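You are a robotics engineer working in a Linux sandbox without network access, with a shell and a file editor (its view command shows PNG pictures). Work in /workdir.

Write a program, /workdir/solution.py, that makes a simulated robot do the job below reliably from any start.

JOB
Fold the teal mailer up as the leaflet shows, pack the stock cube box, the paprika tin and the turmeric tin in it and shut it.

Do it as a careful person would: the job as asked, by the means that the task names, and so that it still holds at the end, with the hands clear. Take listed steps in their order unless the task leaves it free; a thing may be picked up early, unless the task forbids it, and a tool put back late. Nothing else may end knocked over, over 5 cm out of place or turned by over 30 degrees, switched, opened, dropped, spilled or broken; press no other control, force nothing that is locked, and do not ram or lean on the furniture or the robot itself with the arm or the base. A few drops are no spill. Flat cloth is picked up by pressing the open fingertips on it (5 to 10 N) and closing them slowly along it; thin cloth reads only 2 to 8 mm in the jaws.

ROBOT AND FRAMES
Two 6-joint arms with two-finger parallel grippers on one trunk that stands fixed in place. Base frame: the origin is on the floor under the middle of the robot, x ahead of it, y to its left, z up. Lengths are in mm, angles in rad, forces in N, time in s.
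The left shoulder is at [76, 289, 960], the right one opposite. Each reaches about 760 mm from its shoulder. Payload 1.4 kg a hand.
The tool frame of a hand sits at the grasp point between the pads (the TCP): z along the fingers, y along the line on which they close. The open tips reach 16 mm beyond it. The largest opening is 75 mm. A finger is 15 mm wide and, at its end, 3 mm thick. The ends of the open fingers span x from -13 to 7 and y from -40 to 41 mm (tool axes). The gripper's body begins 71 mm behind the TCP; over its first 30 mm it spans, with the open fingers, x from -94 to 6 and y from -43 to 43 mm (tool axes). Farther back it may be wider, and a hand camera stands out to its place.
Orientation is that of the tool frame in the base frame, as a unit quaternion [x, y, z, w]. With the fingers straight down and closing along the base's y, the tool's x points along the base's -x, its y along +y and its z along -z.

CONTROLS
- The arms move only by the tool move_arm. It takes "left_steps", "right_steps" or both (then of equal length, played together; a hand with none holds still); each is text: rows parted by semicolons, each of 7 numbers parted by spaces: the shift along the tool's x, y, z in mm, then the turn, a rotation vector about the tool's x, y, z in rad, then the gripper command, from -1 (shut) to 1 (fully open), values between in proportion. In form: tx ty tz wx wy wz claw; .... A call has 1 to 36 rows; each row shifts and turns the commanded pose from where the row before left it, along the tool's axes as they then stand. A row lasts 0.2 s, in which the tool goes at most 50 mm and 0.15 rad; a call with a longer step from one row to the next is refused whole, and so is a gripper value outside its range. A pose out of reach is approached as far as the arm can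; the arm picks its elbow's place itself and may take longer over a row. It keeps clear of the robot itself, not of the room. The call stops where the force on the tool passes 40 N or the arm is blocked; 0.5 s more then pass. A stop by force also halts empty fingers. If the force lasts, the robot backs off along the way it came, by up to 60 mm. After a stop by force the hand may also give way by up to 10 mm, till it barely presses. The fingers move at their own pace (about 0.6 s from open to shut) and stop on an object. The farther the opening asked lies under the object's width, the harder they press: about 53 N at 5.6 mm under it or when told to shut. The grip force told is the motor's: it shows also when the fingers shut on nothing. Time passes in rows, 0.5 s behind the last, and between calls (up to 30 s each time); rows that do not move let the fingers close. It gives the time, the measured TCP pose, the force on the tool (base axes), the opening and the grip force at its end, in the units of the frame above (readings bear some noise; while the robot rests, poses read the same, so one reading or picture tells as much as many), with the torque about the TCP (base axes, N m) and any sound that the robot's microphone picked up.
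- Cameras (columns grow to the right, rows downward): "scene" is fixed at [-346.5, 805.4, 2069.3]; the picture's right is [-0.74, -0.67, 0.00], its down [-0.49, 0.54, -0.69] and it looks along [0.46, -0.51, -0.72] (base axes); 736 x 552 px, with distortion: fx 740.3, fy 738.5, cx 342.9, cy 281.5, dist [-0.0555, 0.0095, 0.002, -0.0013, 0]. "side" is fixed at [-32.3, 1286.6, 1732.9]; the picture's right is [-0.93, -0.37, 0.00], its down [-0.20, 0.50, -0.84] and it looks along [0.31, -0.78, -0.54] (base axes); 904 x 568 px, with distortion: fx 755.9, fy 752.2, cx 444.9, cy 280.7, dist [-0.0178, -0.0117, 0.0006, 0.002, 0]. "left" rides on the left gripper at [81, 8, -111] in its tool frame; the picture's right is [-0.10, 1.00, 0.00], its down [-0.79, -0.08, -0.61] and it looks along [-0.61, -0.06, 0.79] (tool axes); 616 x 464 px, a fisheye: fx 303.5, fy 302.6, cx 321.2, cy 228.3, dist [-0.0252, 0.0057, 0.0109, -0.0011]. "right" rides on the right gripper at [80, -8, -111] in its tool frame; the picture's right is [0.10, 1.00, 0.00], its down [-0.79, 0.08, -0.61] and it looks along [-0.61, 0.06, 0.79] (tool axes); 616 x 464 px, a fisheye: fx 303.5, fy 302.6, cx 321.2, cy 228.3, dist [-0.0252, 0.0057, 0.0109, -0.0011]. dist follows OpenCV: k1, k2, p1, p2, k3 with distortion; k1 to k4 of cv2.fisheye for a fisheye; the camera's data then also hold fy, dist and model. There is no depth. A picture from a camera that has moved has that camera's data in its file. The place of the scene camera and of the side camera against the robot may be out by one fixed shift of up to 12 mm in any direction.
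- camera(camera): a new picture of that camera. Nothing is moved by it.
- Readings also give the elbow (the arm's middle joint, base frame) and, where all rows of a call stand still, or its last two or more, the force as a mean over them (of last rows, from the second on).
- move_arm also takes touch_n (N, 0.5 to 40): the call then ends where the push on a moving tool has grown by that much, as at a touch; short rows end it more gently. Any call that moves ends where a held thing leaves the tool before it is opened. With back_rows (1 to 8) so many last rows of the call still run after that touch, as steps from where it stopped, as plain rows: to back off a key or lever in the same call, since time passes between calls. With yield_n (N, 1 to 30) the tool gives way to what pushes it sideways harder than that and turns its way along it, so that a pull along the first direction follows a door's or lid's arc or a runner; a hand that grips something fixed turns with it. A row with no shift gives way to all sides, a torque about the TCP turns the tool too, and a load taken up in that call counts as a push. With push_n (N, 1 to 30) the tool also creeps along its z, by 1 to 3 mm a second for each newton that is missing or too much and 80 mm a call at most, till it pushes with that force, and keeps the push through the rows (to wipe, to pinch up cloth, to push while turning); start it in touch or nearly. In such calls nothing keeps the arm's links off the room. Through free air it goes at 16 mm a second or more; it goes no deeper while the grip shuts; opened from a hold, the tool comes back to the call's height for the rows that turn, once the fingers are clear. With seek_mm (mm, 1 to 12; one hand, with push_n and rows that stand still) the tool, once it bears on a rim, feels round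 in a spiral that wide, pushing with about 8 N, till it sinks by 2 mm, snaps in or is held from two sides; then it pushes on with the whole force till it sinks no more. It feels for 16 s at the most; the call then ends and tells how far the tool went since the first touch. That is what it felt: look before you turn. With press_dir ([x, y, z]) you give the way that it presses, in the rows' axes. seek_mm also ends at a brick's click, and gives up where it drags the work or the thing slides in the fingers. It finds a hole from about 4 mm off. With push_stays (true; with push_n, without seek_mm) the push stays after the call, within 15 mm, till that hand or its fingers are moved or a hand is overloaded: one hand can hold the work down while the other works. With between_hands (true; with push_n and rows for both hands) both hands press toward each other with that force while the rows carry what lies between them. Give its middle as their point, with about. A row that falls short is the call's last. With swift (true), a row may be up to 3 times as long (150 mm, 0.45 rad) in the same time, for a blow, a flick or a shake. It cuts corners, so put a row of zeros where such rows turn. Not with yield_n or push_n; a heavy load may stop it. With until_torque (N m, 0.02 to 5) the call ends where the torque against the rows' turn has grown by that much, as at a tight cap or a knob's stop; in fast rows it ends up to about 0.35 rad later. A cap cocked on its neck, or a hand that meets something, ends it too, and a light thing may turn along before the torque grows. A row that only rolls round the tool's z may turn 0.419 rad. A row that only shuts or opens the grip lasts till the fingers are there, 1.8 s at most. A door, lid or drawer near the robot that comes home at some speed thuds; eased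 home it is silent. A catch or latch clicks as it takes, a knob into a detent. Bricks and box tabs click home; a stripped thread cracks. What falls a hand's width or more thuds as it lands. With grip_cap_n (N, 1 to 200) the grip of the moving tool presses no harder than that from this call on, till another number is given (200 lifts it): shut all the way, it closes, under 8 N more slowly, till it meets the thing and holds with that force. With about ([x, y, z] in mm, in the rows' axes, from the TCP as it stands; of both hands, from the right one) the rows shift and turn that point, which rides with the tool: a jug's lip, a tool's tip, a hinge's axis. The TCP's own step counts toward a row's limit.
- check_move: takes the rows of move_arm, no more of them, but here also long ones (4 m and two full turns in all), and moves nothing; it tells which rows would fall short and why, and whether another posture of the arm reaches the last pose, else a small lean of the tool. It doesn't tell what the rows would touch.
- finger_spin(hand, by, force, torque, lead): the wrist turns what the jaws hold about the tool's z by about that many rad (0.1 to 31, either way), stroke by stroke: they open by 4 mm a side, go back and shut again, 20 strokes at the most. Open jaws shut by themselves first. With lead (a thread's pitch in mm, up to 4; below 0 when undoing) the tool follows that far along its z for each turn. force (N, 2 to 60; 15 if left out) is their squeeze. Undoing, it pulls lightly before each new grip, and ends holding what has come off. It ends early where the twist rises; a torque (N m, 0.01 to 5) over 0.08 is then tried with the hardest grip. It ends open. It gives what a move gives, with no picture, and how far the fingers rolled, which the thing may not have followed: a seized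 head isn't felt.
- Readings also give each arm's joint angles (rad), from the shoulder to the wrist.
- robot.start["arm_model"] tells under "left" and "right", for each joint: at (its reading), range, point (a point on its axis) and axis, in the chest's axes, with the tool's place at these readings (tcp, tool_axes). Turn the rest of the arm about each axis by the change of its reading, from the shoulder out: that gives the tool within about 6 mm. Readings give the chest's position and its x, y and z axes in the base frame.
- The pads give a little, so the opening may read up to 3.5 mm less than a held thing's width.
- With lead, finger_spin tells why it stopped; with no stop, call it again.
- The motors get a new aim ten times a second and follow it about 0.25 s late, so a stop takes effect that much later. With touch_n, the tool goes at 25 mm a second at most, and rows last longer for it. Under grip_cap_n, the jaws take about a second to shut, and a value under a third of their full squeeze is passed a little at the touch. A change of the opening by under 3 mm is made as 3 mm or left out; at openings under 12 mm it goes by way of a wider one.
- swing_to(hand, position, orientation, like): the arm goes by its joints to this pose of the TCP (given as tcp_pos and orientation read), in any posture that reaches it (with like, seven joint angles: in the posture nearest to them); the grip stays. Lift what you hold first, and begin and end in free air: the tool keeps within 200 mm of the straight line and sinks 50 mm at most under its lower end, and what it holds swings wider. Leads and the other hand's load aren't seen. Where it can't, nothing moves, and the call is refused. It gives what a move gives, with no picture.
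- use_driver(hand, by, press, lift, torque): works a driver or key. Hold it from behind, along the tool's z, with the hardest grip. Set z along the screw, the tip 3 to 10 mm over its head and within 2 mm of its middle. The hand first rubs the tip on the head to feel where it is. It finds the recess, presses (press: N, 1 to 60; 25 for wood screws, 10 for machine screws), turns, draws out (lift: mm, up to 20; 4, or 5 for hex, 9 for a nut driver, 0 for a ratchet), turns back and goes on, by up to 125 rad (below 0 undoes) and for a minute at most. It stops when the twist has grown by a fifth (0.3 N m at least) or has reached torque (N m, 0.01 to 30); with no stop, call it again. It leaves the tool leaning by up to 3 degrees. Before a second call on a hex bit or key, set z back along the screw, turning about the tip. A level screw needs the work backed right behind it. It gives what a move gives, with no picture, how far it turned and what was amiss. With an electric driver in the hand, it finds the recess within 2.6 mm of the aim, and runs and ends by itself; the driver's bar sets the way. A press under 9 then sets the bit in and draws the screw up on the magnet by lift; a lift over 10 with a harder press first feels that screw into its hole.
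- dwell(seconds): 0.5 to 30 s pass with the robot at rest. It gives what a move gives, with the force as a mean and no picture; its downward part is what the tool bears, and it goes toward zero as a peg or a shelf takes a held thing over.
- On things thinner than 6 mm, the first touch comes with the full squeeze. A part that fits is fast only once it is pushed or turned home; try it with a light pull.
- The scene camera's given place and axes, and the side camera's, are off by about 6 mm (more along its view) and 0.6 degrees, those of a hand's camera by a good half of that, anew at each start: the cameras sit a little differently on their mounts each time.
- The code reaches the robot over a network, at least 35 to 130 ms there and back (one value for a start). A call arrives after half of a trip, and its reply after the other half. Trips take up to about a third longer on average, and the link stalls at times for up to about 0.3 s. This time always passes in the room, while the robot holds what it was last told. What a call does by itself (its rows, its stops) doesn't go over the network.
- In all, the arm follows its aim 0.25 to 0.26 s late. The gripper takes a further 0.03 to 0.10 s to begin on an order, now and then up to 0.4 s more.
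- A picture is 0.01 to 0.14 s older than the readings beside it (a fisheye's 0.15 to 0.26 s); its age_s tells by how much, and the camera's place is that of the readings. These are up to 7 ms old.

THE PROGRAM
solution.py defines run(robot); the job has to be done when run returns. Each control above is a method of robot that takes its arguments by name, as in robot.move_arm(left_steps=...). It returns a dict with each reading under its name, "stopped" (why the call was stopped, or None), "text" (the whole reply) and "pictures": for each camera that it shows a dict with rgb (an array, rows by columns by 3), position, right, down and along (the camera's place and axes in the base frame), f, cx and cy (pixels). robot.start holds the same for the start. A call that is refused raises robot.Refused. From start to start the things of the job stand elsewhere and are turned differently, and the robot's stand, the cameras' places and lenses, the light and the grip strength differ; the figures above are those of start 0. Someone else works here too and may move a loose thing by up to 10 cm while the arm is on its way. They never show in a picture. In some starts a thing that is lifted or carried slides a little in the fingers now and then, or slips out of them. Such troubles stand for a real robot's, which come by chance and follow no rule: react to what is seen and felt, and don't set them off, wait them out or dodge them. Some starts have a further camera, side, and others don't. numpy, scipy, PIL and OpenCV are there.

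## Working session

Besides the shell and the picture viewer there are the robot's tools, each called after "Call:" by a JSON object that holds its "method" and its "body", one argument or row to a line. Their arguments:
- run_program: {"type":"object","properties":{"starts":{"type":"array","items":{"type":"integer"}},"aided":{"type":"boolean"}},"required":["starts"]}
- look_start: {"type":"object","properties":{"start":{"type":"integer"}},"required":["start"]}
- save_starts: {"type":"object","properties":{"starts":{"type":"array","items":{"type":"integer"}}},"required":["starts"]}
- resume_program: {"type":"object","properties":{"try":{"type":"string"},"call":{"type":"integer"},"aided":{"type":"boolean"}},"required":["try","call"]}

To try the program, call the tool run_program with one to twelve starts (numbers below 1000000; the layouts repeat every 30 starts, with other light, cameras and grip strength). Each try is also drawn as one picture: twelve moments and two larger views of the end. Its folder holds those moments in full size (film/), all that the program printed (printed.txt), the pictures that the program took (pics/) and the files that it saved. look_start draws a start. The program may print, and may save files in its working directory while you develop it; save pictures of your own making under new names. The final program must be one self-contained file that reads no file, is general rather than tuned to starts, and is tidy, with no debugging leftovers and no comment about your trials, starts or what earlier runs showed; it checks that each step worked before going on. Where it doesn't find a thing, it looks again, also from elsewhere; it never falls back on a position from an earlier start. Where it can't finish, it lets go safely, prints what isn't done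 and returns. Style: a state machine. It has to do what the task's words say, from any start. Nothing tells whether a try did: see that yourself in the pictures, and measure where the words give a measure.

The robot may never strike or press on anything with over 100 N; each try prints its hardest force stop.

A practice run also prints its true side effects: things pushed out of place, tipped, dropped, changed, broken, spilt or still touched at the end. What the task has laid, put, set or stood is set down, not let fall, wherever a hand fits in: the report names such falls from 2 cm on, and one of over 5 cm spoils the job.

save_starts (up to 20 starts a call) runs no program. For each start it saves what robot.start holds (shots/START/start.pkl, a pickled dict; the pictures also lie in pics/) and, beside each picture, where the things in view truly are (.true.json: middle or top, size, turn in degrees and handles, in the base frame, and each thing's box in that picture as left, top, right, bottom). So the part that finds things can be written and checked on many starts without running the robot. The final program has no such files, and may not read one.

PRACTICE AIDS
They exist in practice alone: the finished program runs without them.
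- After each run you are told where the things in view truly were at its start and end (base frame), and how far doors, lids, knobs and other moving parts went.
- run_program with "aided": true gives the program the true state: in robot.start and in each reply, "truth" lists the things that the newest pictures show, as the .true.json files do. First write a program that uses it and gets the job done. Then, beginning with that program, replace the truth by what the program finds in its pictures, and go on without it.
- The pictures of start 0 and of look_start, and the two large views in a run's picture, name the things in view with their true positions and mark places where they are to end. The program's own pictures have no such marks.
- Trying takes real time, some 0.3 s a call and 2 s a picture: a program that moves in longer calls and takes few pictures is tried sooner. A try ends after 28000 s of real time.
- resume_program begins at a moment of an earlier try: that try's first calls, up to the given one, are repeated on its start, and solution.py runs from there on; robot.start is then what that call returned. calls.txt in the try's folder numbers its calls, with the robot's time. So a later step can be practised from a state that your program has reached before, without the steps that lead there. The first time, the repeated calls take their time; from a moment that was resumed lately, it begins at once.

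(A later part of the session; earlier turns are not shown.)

View /tmp/plan.png

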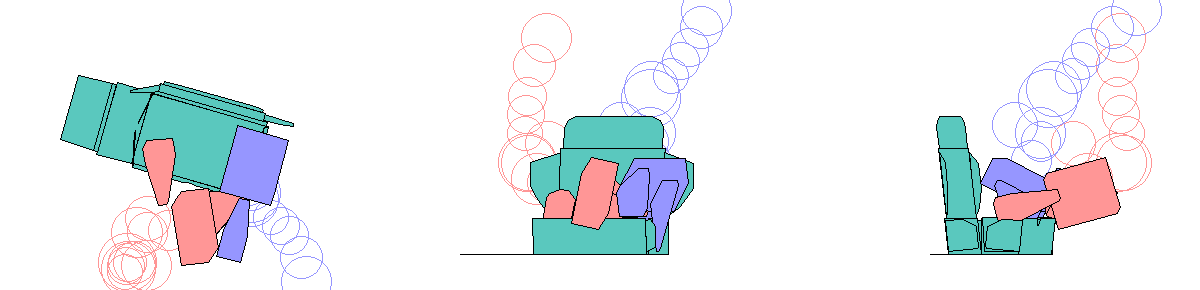

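```bash
cd /workdir; wc -l src/*.py *.py; cat src/e_model.py
```

```text
   153 src/a_geom.py
   122 src/b_cam.py
   178 src/c_arm.py
    69 src/d_flat.py
    96 src/e_model.py
   186 src/f_room.py
   166 src/g_hands.py
   302 src/h_folds.py
    73 src/z_dev.py
    14 e.py
    27 g1.py
    25 g2.py
    32 g3.py
  1272 lib.py
    10 mont.py
    39 off.py
    25 parts.py
    11 rect.py
  1385 solution.py
    12 summ.py
    20 top.py
    21 x_cal.py
    26 x_dev.py
    12 x_f.py
    26 x_pin2.py
    23 x_pin3.py
    21 x_pinch.py
     9 x_util.py
  4355 total


# ---------------------------------------------------------------- the mailer

def mirror(points):
    return [(u, -v) for u, v in points[::-1]]


def cut_panels():
    """Name: parent, hinge and outline of each panel in the flat blank (u to the lid, v to the left)."""
    panels = {}

    def add(name, parent, origin, heading, outline):
        panels[name] = (parent, pose(rz(heading), (*origin, 1.5)), np.array(outline, float))

    for name, parent, u, half in (
            ('floor', None, 0, [(-59, 98.2), (59, 98.2)]),
            ('front', 'floor', -59, [(-107, 3), (-110, 7), (-117, 10), (-117, 95), (-59, 95)]),
            ('back', 'floor', 59, [(59, 95), (117, 95)]),
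            ('lid', 'back', 117, [(117, 88), (231.5, 88)]),
            ('flap', 'lid', 231.5, [(231.5, 83), (265, 83), (277, 77), (283, 63)])):
        add(name, parent, (u, 0), 180 * (u < 0), half + mirror(half))
    ear = [(64, 95), (64, 148), (66, 150), (99, 150), (112, 127), (114.5, 95)]
    for name, parent, v, outline in (
            ('front ear', 'front', 95, [(-u, v) for u, v in ear[::-1]]),
            ('back ear', 'back', 95, ear),
            ('outer', 'floor', 98.2, [(-60, 98.2), (-60, 156.3), (60, 156.3), (60, 98.2)]),
            ('top', 'outer', 156.3, [(-57, 156.3), (-56, 163.2), (56, 163.2), (57, 156.3)]),
            ('inner', 'top', 163.2, [(-56, 163.2), (-53, 219), (53, 219), (56, 163.2)]),
            ('wing', 'lid', 87, [(121, 87), (125, 101), (135, 114), (150, 126), (167, 136), (207, 136), (224, 87)])):
        for hand, s in SIDE.items():
            add(f'{hand} {name}', parent if parent in panels else f'{hand} {parent}', (0, s * v), 90 * s,
                outline if s > 0 else mirror(outline))
    return panels


PANELS = cut_panels()


def rim(outline, spacing):
    """Points round an outline, with the direction of the edge at each."""
    points, along = [], []
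    for a, b in zip(outline, np.roll(outline, -1, 0)):
        count = int(np.ceil(np.linalg.norm(b - a) / spacing))
        points += list(a + np.arange(count)[:, None] / count * (b - a))
        along += [unit(b - a)] * count
    return np.array(points), np.array(along)


def cover(outline, height):
    """Points on an outline and spread over its inside."""
    low, high = outline.min(0), outline.max(0)
    grid = [(u, v) for u in np.arange(low[0] + 9, high[0], 13) for v in np.arange(low[1] + 9, high[1], 13)
            if cv2.pointPolygonTest(outline.astype(np.float32), (float(u), float(v)), True) > 4]
    points = np.vstack([rim(outline, 6)[0], np.reshape(grid, (-1, 2))])
    return np.c_[points, np.full(len(points), height)]


COVERS = {name: cover(panel[2], 1.5) for name, panel in PANELS.items()}


class Mailer:
    """Where the mailer is (x, y, yaw in degrees) and how far each panel is folded."""

    def __init__(self, place, angles=None, yielding=()):
        self.place, self.yielding = vec(*place), yielding
        self.angles = dict(angles or dict.fromkeys(PANELS, 0.0))
        self.frame = frame_of(self.place)
        self.folds, self.points = {None: self.frame}, None

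    def bent(self, changes, yielding=()):
        """The same mailer with other angles; yielding panels are ones that a finger may push aside."""
        return Mailer(self.place, {**self.angles, **changes}, yielding)

    def fold(self, name):
        """The pose that takes a panel from the flat blank to where it is in the room."""
        if name not in self.folds:
            parent, hinge, _ = PANELS[name]
            self.folds[name] = self.fold(parent) @ hinge @ pose(ry(-self.angles[name])) @ inverse(hinge)
        return self.folds[name]

    def spot(self, name, u, v, w=0.0):
        """A point of a panel: w is 0 on its outer face and 3 on its inner face."""
        return carry(self.fold(name), (u, v, w))

    def inward(self, name):
        return self.fold(name)[:3, 2]

    def way(self, u, v, w):
        return self.frame[:3, :3] @ vec(u, v, w)

    def cloud(self):
        if self.points is None:
            self.points = np.vstack([carry(self.fold(name), COVERS[name]) for name in PANELS
                                     if name not in self.yielding])
        return self.points
```

```bash
cd /workdir; cat src/g_hands.py
```

```text
# ---------------------------------------------------------------- working with the hands

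UP = vec(0, 0, 1)
LEVEL = vec(1, 1, 0)
HOLDING = 14.0
GRIP = 25.0


def attitude(mailer, heading, back, left):
    """A hand that points down, is turned by a heading and then leans to the mailer's back and left."""
    return mailer.frame[:3, :3] @ turn(np.radians([-left, back, 0])) @ rz(heading) @ DOWN


def between(A, B, t):
    return blend(pose(A), pose(B), float(np.clip(t, 0, 1)))[:3, :3]


def touching(R, point, towards, width=0.0, finger=0):
    """The pose in which the shut tips, or the tip of one finger (+1 or -1), bear on a point from a direction."""
    corners = FINGERTIP + (0, width / 2, 0)
    corners = (corners * (1, finger, 1) if finger else np.vstack([corners, corners * (1, -1, 1)])) @ R.T
    middle = corners.mean(0)
    return pose(R, point - middle - towards * ((corners - middle) @ towards).max())


def lowest(T, width):
    """The height of the lowest corner of the fingertips."""
    corners = FINGERTIP + (0, width / 2, 0)
    return carry(T, np.vstack([corners, corners * (1, -1, 1)]))[:, 2].min()


def capped(v, size):
    return v * min(1.0, size / (np.linalg.norm(v) + 1e-9))


def shifted(T, by):
    return pose(p=by) @ T


def drawn_back(T, mm):
    return T @ pose(p=(0, 0, -mm))


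class Hands:
    """Planned moves of the two hands round the mailer."""

    def __init__(self, body):
        self.body, self.room, self.mailer = body, Room(body), None

    def go(self, paths, **options):
        if not self.body.move(paths, **options):
            raise Trouble('a hand met something: ' + self.body.reading['stopped'])

    def follow(self, hand, vias, width):
        self.go({hand: [Step(T, width=width) for T in vias]}, speed=200, spin=0.7, by_joints=True, grip_cap_n=GRIP)

    def travel(self, hand, goal, width):
        vias = self.room.route(hand, goal, width, self.mailer)
        self.follow(hand, vias, width)
        return vias

    def rest(self, hand):
        s, (x, y, _) = SIDE[hand], self.mailer.place
        place = vec(290, s * max(s * y + 250, 200), 930)
        return self.travel(hand, pose(rz(-45 * s) @ ry(-5) @ DOWN, place), 0.0)

    def holding(self, p, u, v):
        """Steps that bring the shut tips down on the floor: above it, just over it, and pressing."""
        m = self.mailer
        R = attitude(m, p['hold heading'], p['hold back'], p['hold left'])
        T = touching(R, m.spot('floor', u, v, 3.0), -UP)
        return [Step(shifted(drawn_back(T, 50), 8 * UP), width=0.0), Step(shifted(T, 4 * UP), width=0.0, speed=70),
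                Step(T, -HOLDING * UP, width=0.0, speed=25)]

    def plan(self, options):
        """Of several ways to fold, each a hand, a builder of paths and its free values, the one that keeps clearest."""
        found = []
        for hand, build, free in options:
            def moments(p):
                down, inward, bearing, alone, outward = build(p)
                path, other = inward + bearing + outward, OTHER[hand]
                return ([(m, {hand: step, other: down[2 * (0 < k < len(path) - 1)]}) for k, (m, step) in enumerate(path)]
                        + [(m, {hand: step}) for m, step in alone])
            p, margin = self.room.best(moments, free)
            found.append((margin, hand, build(p), p, moments(p)))
            if margin > 6:
                break
        margin, hand, paths, p, self.moments = max(found, key=lambda way: way[0])
        self.note(f'plan {hand} {margin:.1f} ' + ' '.join(f'{k}={v:.0f}' for k, v in p.items()))
        return hand, paths

    def fold(self, options, seconds):
        """One hand holds the floor down; the other goes in, bears on the card, dwells and comes out.
        For a last stretch that the bearing hand does alone, the holding hand steps out of the card's way."""
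        hand, (down, inward, bearing, alone, outward) = self.plan(options)
        if self.body.robot is None:
            return
        other = OTHER[hand]
        self.travel(other, down[0].T, 0.0)
        self.travel(hand, inward[0][1].T, inward[0][1].width)
        self.go({other: down[1:]})
        table = self.enter(hand, [step for _, step in inward[1:]])
        slid, reached = self.bear(hand, [step.changed(table) for _, step in inward[-1:] + bearing], down[2])
        down, alone = [step.changed(slid) for step in down], [step.changed(slid) for _, step in alone]
        if reached < len(bearing) - 1.5:
            way_in = (inward[:1] + bearing)[int(reached)::-1]
            alone, outward = [], [(m, Step(step.T, width=step.width)) for m, step in way_in]
        if alone:
            self.mailer = Mailer(self.mailer.place + slid, bearing[-1][0].angles)
            self.go({hand: alone[0]})
            self.go({other: down[1::-1]})
            self.note('let go')
            vias = self.rest(other)
            self.bear(hand, alone)
        self.body.hear(self.body.robot.dwell(seconds=seconds))
        self.note('held')
        if alone:
            self.bear(hand, [step.changed(force=-0.7 * step.push[:3]) for step in alone[::-1]])
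            self.follow(other, vias[-2::-1] + [down[0].T], 0.0)
            self.go({other: down[1:]})
            self.note('back')
        self.go({hand: [step.changed(slid) for _, step in outward], other: down[2]}, speed=70)
        self.go({other: down[1::-1]})
        self.mailer = Mailer(outward[-1][0].place + slid, outward[-1][0].angles)

    def bear(self, hand, steps, hold=None):
        """Follow steps against the card's spring, pushing harder where the hand lags. Gives how far the mailer slid and the hand got."""
        arm, holder, last = self.body[hand], self.body[OTHER[hand]], len(steps) - 1
        pin, slid, extra, done, way, weight = hold and hold.tip(holder.now), np.zeros(3), np.zeros(3), 0.0, None, 0.0
        for _ in range(last + 6):
            aim = min(done + 1, last)
            k = min(int(aim - 1e-6), last - 1)
            stride = steps[k + 1].tip() - steps[k].tip()
            extra, way = extra if way is None else turn(np.cross(way, unit(stride))) @ extra, unit(stride)
            step = steps[k].towards(steps[k + 1], aim - k).changed(slid, extra)
            weight = np.clip(weight + 0.6 * (holder.force[2] - HOLDING - 1), -5, 8)
            counter = capped(-0.4 * step.push[:3] * LEVEL - 0.15 * slid, 0.25 * HOLDING) + weight * UP
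            self.go({hand: step, OTHER[hand]: hold.changed(force=counter)} if hold else {hand: step}, speed=60)
            moved = (hold.tip(holder.now) - pin) * LEVEL if hold else slid
            lag, slid = step.tip() - step.tip(arm.now) + moved - slid, moved
            self.note(f'{aim:.1f} lag{np.round(self.mailer.frame[:3, :3].T @ lag)} P{np.round(self.mailer.frame[:3, :3].T @ step.push[:3])} H{holder.force[2]:.0f} s{np.linalg.norm(slid):.0f}' + (f' w{arm.width:.0f}/{step.width:.0f}' if 0 < step.width < 75 else ''))
            done = aim - np.clip((lag @ way - 4) / np.linalg.norm(stride), 0, 0.8)
            extra = capped(0.85 * extra + 0.13 * lag, 7.0)
            if aim == last and lag @ way < 3:
                break
        return slid, done

    def enter(self, hand, steps):
        """Go in. A step that dips under the table's top feels its height; the steps after it skim over that."""
        arm, table, trim = self.body[hand], None, 0.0
        for step in steps:
            depth = TABLE - lowest(step.T, step.width)
            self.go({hand: step.changed(((table or 0.0) + trim) * UP)}, speed=50)
            height = lowest(arm.now, step.width) - TABLE
            if table is not None:
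                self.note(f'enter h{height - table:.1f} table {table:.1f} off{np.round(self.mailer.frame[:3, :3].T @ (step.tip(arm.now) - step.tip()))} F{arm.force[2]:.0f}')
            if depth > 1:
                table = height
            elif table is not None:
                trim = np.clip(trim - 0.7 * (height - table + depth), -2, 2)
        return (table or 0.0) * UP

    def note(self, tag):
        pass
```

```bash
cd /workdir; cat src/h_folds.py
```

```text
# ---------------------------------------------------------------- the folds

def springs_to(angle):
    """Where a crease comes to rest after it has been held at an angle."""
    return max(0.0, 0.62 * angle - 6)


def resists(mailer, name, length, start):
    """Torque in N mm with which a crease of some length, at rest at a start angle, pushes back."""
    return length * np.clip(0.06 * (mailer.angles[name] - start), 0.0, 1.6)


def holder(hand, heading, back, out, spread=(35, 15, 15)):
    s = SIDE[hand]
    return dict(zip(('hold heading', 'hold back', 'hold left'), zip((s * heading, back, s * out), spread)))


class Folds(Hands):

    def pinch_up(self, hands, name, spots, length, top, seconds, press=18, squeeze=10):
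        """Kink a flat panel up: one fingertip pins the card behind its crease, the other pad lifts its edge."""
        m = self.mailer
        out, wide = m.way(*PANELS[name][1][:3, 0]), min(75.0, length + 19)

        def build(spot, way, tilt):
            def placed(behind, angle, gap=0.0):
                dx = length * cosd(angle) + 1.5 * sind(angle) + behind + gap
                dy = length * sind(angle) - 1.5 * cosd(angle) - 1.5 - (angle == 0)
                width, lifted = np.hypot(dx, dy), angle > 0
                y, z = way * (out * dx + UP * dy) / width, (out * dy - UP * dx) / width
                R = np.c_[np.cross(y, z), y, z] @ ry(-tilt)
                corner = vec(6 if tilt > 0 else -5, -way * (width / 2 + 3 * lifted), 16)
                return Step(pose(R, m.spot('floor', *spot, 3.0) - (behind + 3 * lifted) * out - R @ corner), -press * UP,
                            width - 3 * (gap == 0), -way * width * (0.5 if lifted else 0.05))
            seat = placed(wide - length - 5.5, 0, 5.5)
            seat.speed, room = 15, wide - length - 10
            lift = [placed(room * (1 - top * t / 50), top * t) for t in (0.25, 0.5, 0.75, 1)]
            lower = placed(room * (1 - top / 50), 0.45 * top).changed(force=6 * UP)
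            for step in lift + [lower]:
                step.width = length - 12
            return [Step(shifted(seat.T, mm * UP), width=wide) for mm in (40, 4)] + [seat], placed(room, 0), lift, lower
        plans, flat, kinked = [], m.bent({}, (name,)), m.bent({name: top}, (name,))
        for hand, spot, way, tilt in product(hands, spots, (-1, 1), (0, -10, 10, -20, 20, -30, 30)):
            down, _, lift, _ = build(spot, way, tilt)
            moments = [(flat, {hand: down[0]}), (flat, {hand: down[2]}), (kinked, {hand: Step(lift[-1].T, width=length + 6)})]
            margin = self.room.margins(moments).min()
            plans.append((min(margin, 7) - abs(tilt) / 8 - 0.005 * len(plans), hand, (spot, way, tilt), moments))
        margin, hand, p, self.moments = max(plans)
        self.note(f'pinch {name} {hand} {p} {margin:.1f}')
        if self.body.robot is None:
            return
        down, pinch, lift, lower = build(*p)
        self.travel(hand, down[0].T, wide)
        self.go({hand: down[1:]}, speed=60)
        self.go({hand: [pinch] * 4}, grip_cap_n=15)
        self.note(f'shut w{self.body[hand].width:.1f} F{self.body[hand].force}')
        self.go({hand: lift}, spin=0.4, grip_cap_n=squeeze)
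        self.note(f'lifted w{self.body[hand].width:.1f} F{self.body[hand].force}')
        if self.body[hand].width > length - 9:
            self.body.hear(self.body.robot.dwell(seconds=seconds))
        self.note(f'held w{self.body[hand].width:.1f}')
        self.go({hand: lower}, spin=0.5)
        loose = Step(lower.T, lower.push[:3], min(75.0, self.body[hand].width + 3), lower.push[3])
        self.go({hand: [loose, loose, Step(shifted(lower.T, 6 * UP), speed=100), Step(shifted(lower.T, 40 * UP), width=75.0)]},
                grip_cap_n=GRIP)
        self.mailer = m.bent({name: 0.55 * top - 6})
        return hand

    def drag(self, goal, press=5):
        """Slide the mailer to another place with the shut tips of both hands on its floor."""
        m, way = self.mailer, goal - self.mailer.place
        count = int(max(np.linalg.norm(way[:2]) / 30, abs(way[2]) / 10)) + 2
        stops = [Mailer(m.place + way * t, m.angles) for t in np.linspace(0, 1, count)]

        def steps(p, stop, force=0.0):
            return {hand: Step(touching(attitude(stops[count // 2], s * p[hand + ' heading'], p[hand + ' back'], s * p[hand + ' out']),
                                        stop.spot('floor', p[hand + ' u'], s * p[hand + ' v'], 3.0), -UP), force - press * UP, 0.0)
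                    for hand, s in SIDE.items()}
        free = {f'{hand} {name}': value for hand in SIDE for name, value in
                (('heading', (-60, 35)), ('back', (-8, 12)), ('out', (20, 12)), ('u', (-5, 15)), ('v', (68, 7)))}
        p, margin = self.room.best(lambda p: [(stop, steps(p, stop)) for stop in (m, stops[count // 2], stops[-1])], free)
        self.note(f'plan drag {margin:.1f} ' + ' '.join(f'{k}={v:.0f}' for k, v in p.items()))
        if self.body.robot is None:
            return
        path = [steps(p, stop) for stop in stops]
        for hand, step in path[0].items():
            self.travel(hand, shifted(drawn_back(step.T, 40), 8 * UP), 0.0)
        self.go({hand: [Step(shifted(step.T, 4 * UP), speed=70), Step(step.T, step.push[:3], speed=25)] for hand, step in path[0].items()})
        arms = self.body.arms
        start = {hand: path[0][hand].tip(arms[hand].now) for hand in SIDE}
        pull = {hand: 0.4 * press * capped(path[-1][hand].tip() - path[0][hand].tip(), 10) / 10 for hand in SIDE}
        for steps in path[1:] + path[-1:] * 2:
            self.go({hand: steps[hand].changed(force=pull[hand]) for hand in SIDE}, speed=45)
            lag = {hand: (steps[hand].tip() - path[0][hand].tip() + start[hand] - steps[hand].tip(arms[hand].now)) * LEVEL for hand in SIDE}
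            self.note(f'lag {lag}')
            pull = {hand: capped(pull[hand] + 0.12 * lag[hand], press) for hand in SIDE}
        ends = {hand: shifted(path[-1][hand].T, -lag[hand]) for hand in SIDE}
        self.go({hand: [Step(T, -press * UP), Step(shifted(T, 5 * UP)), Step(shifted(drawn_back(T, 40), 8 * UP))] for hand, T in ends.items()})
        self.mailer = stops[-1]

    def lift_front(self, top=100):
        """Get a fingertip under the kinked front wall and bring it up; the floor is held close to the crease."""
        m, start = self.mailer, self.mailer.angles['front']

        def way(hand):
            s = SIDE[hand]

            def build(p):
                first, R = (attitude(m, p['heading'], back, p['left']) for back in (p['first back'], p['back']))
                v, finger, inward, bearing = p['v'], int(np.sign(R[:, 1] @ m.way(-1, 0, 0))), [], []
                edge = m.spot('front', -117, v)
                sunk = np.clip(edge[2] - TABLE - 1, 4, 14)

                def under(R, edge):
                    """The finger's pad against the wall's edge, with its tip lower than that."""
                    return pose(R, edge - R @ (0, finger * 37.5, 16 - (sunk - 3 * abs(R[2, 1])) / -R[2, 2]))
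                foot = under(first, edge)
                foot[2, 3] += max(edge[2] - sunk, TABLE + 1) - lowest(foot, 75)
                for by, push, speed in (((-30, 0, 40), 0, None), ((-12, 0, 5), 0, None), ((-12, 0, -4.5 * (sunk < 14)), 0, 12), ((-12, 0, 0.5), 0, 20),
                                        ((-6, 0, 0), 0, 20), ((-1, 0, 0), 0, 20), ((3, 0, 0), 1, 20), ((3, 0, 0), 7, 20)):
                    inward.append((m, Step(shifted(foot, m.way(*by)), m.way(push, 0, 0), 75, 37 * finger, speed)))
                for angle in np.linspace(start + 10, top, int((top - start) / 13) + 1):
                    bent, deep = m.bent({'front': angle}), np.interp(angle, (30, 55), (0, 1))
                    T = blend(under(between(first, R, (angle - start) / 20), bent.spot('front', -117, v)),
                              touching(R, bent.spot('front', -59 - 46, v), bent.inward('front'), 75, finger), deep)
                    push = resists(bent, 'front', 190, start) / (58 - 12 * deep) * bent.inward('front')
                    bearing.append((bent, Step(T, push + m.way(7 * (1 - deep), 0, 0), 75, 37 * finger)))
                rest = m.bent({'front': springs_to(top) - 5})
                clear = touching(R, rest.spot('front', -59 - 48, v, -6), rest.inward('front'), 75, finger)
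                outward = [(rest, Step(shifted(clear, m.way(*by)), width=75)) for by in ((0, 0, 0), (-18, 0, 10), (-25, 10 * s, 50))]
                return self.holding(p, p['hold u'], v - s * p['apart']), inward, bearing, [], outward
            return hand, build, {'heading': (-90 * s, 3), 'first back': (-32, 3), 'back': (-42, 4), 'left': (0, 2), 'v': (35 * s, 12), 'hold u': (-32, 5),
                                 'apart': (70, 12), **holder(OTHER[hand], -88, 5, 35, (15, 8, 12))}
        self.fold([way('left'), way('right')], 1)

    def press_front(self, top=147):
        """Bend the raised front wall far over, so that it stays upright."""
        m, start = self.mailer, self.mailer.angles['front']

        def way(hand):
            s = SIDE[hand]

            def build(p):
                first = attitude(m, p['heading'], p['back'], p['left'])
                last = attitude(m, p['heading'], p['end back'], p['end left'])

                def placed(angle, off=0.0):
                    bent = m.bent({'front': angle})
                    T = touching(between(first, last, (angle - 55) / 60), bent.spot('front', -59 - 46, p['v'], -off), bent.inward('front'))
                    return bent, Step(T, (off == 0) * resists(bent, 'front', 190, start - 5) / 46 * bent.inward('front'), 0.0)
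                near, rest = placed(start, 12)[1], springs_to(top)
                inward = [(m, Step(shifted(drawn_back(near.T, 30), 25 * UP), width=0.0)), (m, near)]
                bearing = [placed(angle) for angle in np.linspace(start, top, int((top - start) / 15) + 2)]
                outward = [(bent, step.changed(force=-0.7 * step.push[:3])) for bent, step in bearing[-2::-1] if bent.angles['front'] > rest]
                bent, clear = placed(rest, 14)
                outward += [(bent, clear), (bent, Step(shifted(clear.T, m.way(-12, 10 * s, 40)), width=0.0))]
                return self.holding(p, p['hold u'], p['v'] - s * p['apart']), inward, bearing, [], outward
            return hand, build, {'heading': (-60 * s, 30), 'back': (-48, 5), 'left': (20 * s, 15), 'end back': (-35, 10),
                                 'end left': (30 * s, 12), 'v': (20 * s, 15), 'hold u': (10, 4), 'apart': (55, 15),
                                 **holder(OTHER[hand], -88, -10, 38, (15, 8, 12))}
        self.fold([way('left'), way('right')], 8)

    def raise_back(self, hands, top=147):
        m, start = self.mailer, self.mailer.angles['back']

        def way(hand):
            s, wing = SIDE[hand], f'{hand} wing'
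            soft = (wing, f'{hand} back ear')

            def build(p):
                def lying(lean, skew):
                    return m.frame[:3, :3] @ rz(-s * skew) @ rx(-s * lean) @ rz(s * p['roll']) @ DOWN
                low, flat, last = lying(p['low lean'], p['skew']), lying(p['lean'], p['skew']), lying(p['end lean'], p['end skew'])
                inward, bearing = [], []
                for v, w, speed in ((175, 45, None), (148, 7, None), (148, -3, 12), (146, 2, 20), (135, 2, 25), (124, 2, 25)):
                    T = touching(low, carry(m.frame, (174, s * v, w)), -UP)
                    inward.append((m.bent({}, soft), Step(T, width=0.0, speed=speed)))
                for v, push in ((104, 2), (86, 3.5)):
                    T = touching(low, carry(m.frame, (174, s * v, 2.5)), -UP)
                    bearing.append((m.bent({}, soft + ('lid', 'flap')), Step(T, m.way(0, -push * s, 0), 0.0)))
                for angle, r, v in ((10, 114, 82), (24, 112, 80), (39, 108, 78), (55, 102, 74), (71, 92, 68),
                                    (86, 78, 66), (102, 66, 66), (115, 57, 66), (126, 52, 66)):
                    bent = m.bent({'back': angle, wing: 30, 'lid': 0.1 * max(0, r - 58)}, soft + ('lid',) * (r > 58))
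                    name = 'lid' if r > 58 else 'back'
                    R = between(low, flat, angle / 20) if angle < 80 else between(flat, last, (angle - 80) / 50)
                    T = touching(R, bent.spot(name, 59 + r, s * v), bent.inward(name))
                    push = resists(bent, 'back', 190, -6) / r * bent.inward('back') + m.way(0, -2 * s * (angle < 75), 0)
                    bearing.append((bent, Step(T, push, 0.0)))
                alone = []
                for angle in np.linspace(127, top, 3):
                    bent = m.bent({'back': angle, wing: 30}, soft)
                    T = touching(last, bent.spot('back', 59 + 51, s * 66), bent.inward('back'))
                    alone.append((bent, Step(T, m.way(-1, 0, np.interp(angle, (127, top), (-7, -10))), 0.0)))
                if start > 40:
                    bearing = [(bent, step) for bent, step in bearing if bent.angles['back'] > max(start - 8, 50)]
                    near = shifted(bearing[0][1].T, -20 * bearing[0][0].inward('back'))
                    inward = [(m, Step(T, width=0.0)) for T in (drawn_back(near, 100), near)]
                rest = m.bent({'back': springs_to(top)}, soft)
                outward = [(bent, Step(step.T, 0.3 * step.push[:3], 0.0)) for bent, step in bearing[-2::-1]
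                           if bent.angles['back'] > rest.angles['back']]
                clear = touching(flat, rest.spot('back', 59 + 80, s * 70, -14), rest.inward('back'))
                outward += [(rest, Step(clear, width=0.0)), (rest, Step(drawn_back(clear, 100), width=0.0))]
                return self.holding(p, p['hold u'], s * (66 - p['apart'])), inward, bearing, alone, outward
            return hand, build, {'low lean': (54, 3), 'lean': (70, 2), 'skew': (-16, 4), 'roll': (-2, 4), 'end lean': (48, 8),
                                 'end skew': (14, 8), 'hold u': (4, 5), 'apart': (25, 12), **holder(OTHER[hand], -96, -47, 13, (12, 5, 10))}
        self.fold([way(hand) for hand in hands], 8)

    def turn_ear(self, side, end, top=138):
        m, name, s = self.mailer, f'{side} {end} ear', SIDE[side]
        e, start = 1 if end == 'back' else -1, m.angles[name]

        def build(p):
            def lying(lean, skew):
                return m.frame[:3, :3] @ rz(-s * e * skew) @ rx(-s * lean) @ rz(s * p['roll']) @ DOWN
            first, last = lying(p['lean'], p['skew']), lying(p['end lean'], p['end skew'])

            def placed(angle, off=0.0):
                bent = m.bent({name: angle}, (name,))
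                point = bent.spot(name, e * (59 + np.interp(angle, (80, top), (p['height'], 14))), s * (95 + 42), -off)
                T = touching(between(first, last, angle / top), point, bent.inward(name))
                return bent, Step(T, (off == 0) * resists(bent, name, 55, start - 10) / 42 * bent.inward(name), 0.0)
            bearing = [placed(angle) for angle in np.linspace(start, top, int((top - start) / 20) + 2)]
            near = placed(start, 12)[1]
            inward = [(m, Step(drawn_back(near.T, 60), width=0.0)), (m, near)]
            outward = [placed(angle, 3) for angle in np.linspace(top - 10, springs_to(top), 3)] + [placed(springs_to(top), 15)]
            outward.append((outward[-1][0], Step(drawn_back(outward[-1][1].T, 60), width=0.0)))
            return self.holding(p, p['hold u'], -s * p['apart']), inward, bearing, [], outward
        self.fold([(side, build, {'lean': (48, 12), 'skew': (15 - 11 * e, 15), 'roll': (20, 25), 'end lean': (48 + 7 * e, 15),
                                  'end skew': (-12 - 19 * e, 20), 'height': (24, 3), 'hold u': (0, 10), 'apart': (35, 15),
                                  **holder(OTHER[side], -70, -11, 22)})], 6)

    def right_walls(self, press=14):
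        """Press the two ears of a side down with the backs of the fingers, which draws the front and back wall upright."""
        m, found = self.mailer, []
        for side, s in SIDE.items():
            ears = (f'{side} front ear', f'{side} back ear')

            def build(p):
                R = m.frame[:3, :3] @ rz(s * p['skew']) @ rx(-s * p['lean']) @ rz(s * p['roll']) @ DOWN

                def placed(mailer, above, width, force=0.0):
                    tops = [mailer.spot(ear, e * 112, s * 127, 1.5) for ear, e in zip(ears, (-1, 1))]
                    T = pose(R, np.mean(tops, 0) + above * UP - R @ (-10, 0, 9))
                    return mailer.bent({}, ears), {side: Step(T, -force * UP, width, speed=40 if width > 40 else 8)}
                upright = m.bent({'front': 91, 'back': 91})
                return [placed(m, 40, 68), placed(m, 8, 68), placed(m, -1, 68, press), placed(upright, -6, 30, press)]
            p, margin = self.room.best(build, {'lean': (40, 10), 'skew': (0, 5), 'roll': (90, 4)})
            found.append((margin, side, build(p)))
        margin, side, self.moments = max(found)
        self.note(f'plan walls {side} {margin:.1f}')
        if self.body.robot is None:
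            return
        above, near, down, drawn = (steps[side] for _, steps in self.moments)
        self.travel(side, above.T, above.width)
        self.go({side: [near, down]})
        self.note(f'down F{self.body[side].force}')
        self.go({side: drawn}, speed=8)
        self.note(f'drawn F{self.body[side].force} w{self.body[side].width}')
        self.body.hear(self.body.robot.dwell(seconds=20))
        self.note(f'held F{self.body[side].force}')
        self.go({side: [Step(drawn.T), Step(near.T), above]})
        self.mailer = m.bent({'front': 85, 'back': 85})

    def roll_side(self, side):
        m, s = self.mailer, SIDE[side]
        outer, top, inner = (f'{side} {part}' for part in ('outer', 'top', 'inner'))
        soft = (outer, top, inner, f'{side} front ear', f'{side} back ear')
        kink = m.angles[top] + m.angles[inner]

        def shaped(up, over):
            strip = np.clip(over - 28, 0.3 * over, 90)
            return m.bent({outer: up, top: strip, inner: over - strip}, soft)

        def build(p):
            def lying(lean, tilt):
                return m.frame[:3, :3] @ rx(-s * lean) @ ry(tilt) @ DOWN
            low, u, inward, bearing = lying(p['lean'], p['low tilt']), p['u'], [], []
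            for v, w, speed in ((255, 45, None), (230, 7, None), (230, -3, 12), (228, 2, 20), (217, 2, 25), (205, 2, 25)):
                T = touching(low, carry(m.frame, (u, s * v, w)), -UP)
                inward.append((m.bent({}, soft), Step(T, width=0.0, speed=speed)))
            for up, over, lean in ((3, kink + 3, 1), (15, kink + 6, 1), (30, kink + 9, 1), (45, kink + 11, 0.9),
                                   (60, kink + 13, 0.7), (75, kink + 15, 0.4), (88, kink + 18, 0)):
                bent = shaped(up, over)
                R = between(lying(40, p['tilt']), low, lean)
                T = touching(R, bent.spot(inner, u, s * (163.2 + 38)), bent.inward(inner))
                bearing.append((bent, Step(T, min(2.5, 1 + up / 15) * bent.inward(inner), 0.0)))
            for over, lean, r, gap in ((kink + 20, 38, 38, 12), (62, 30, 38, 8), (80, 22, 36, 6), (98, 15, 34, 4), (116, 8, 34, 3),
                                       (134, 3, 38, 2), (150, 0, 42, 1), (166, 0, 44, 0), (180, 0, 44, -4)):
                bent, R = shaped(90, over), lying(lean, p['tilt'])
                point = bent.spot(inner, u, s * (163.2 + r))
                width = min(75, (99.7 + gap - (point - m.frame[:3, 3]) @ m.way(0, s, 0)) / cosd(lean))
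                T = touching(R, point, bent.inward(inner), width, -s)
                down = np.interp(over, (50, 110, 180), (2, 5, 8))
                bearing.append((bent, Step(T, m.way(0, -2.5 * s * (over < 100), -down), width, -s * width / 2)))
            done = shaped(90, 180)
            T = pose(R, done.spot('floor', u, s * 94.7, 16) - R @ TIP)
            outward = [(done, Step(T, width=26.0))] * 2 + [(done, Step(drawn_back(T, 75), width=26.0))]
            return self.holding(p, p['hold u'], -s * p['apart']), inward, bearing, [], outward
        self.fold([(side, build, {'lean': (55, 6), 'low tilt': (-5, 15), 'tilt': (-15, 12), 'u': (0, 6), 'hold u': (0, 10),
                                  'apart': (25, 15), **holder(OTHER[side], -70, -11, 22)})], 3)
```

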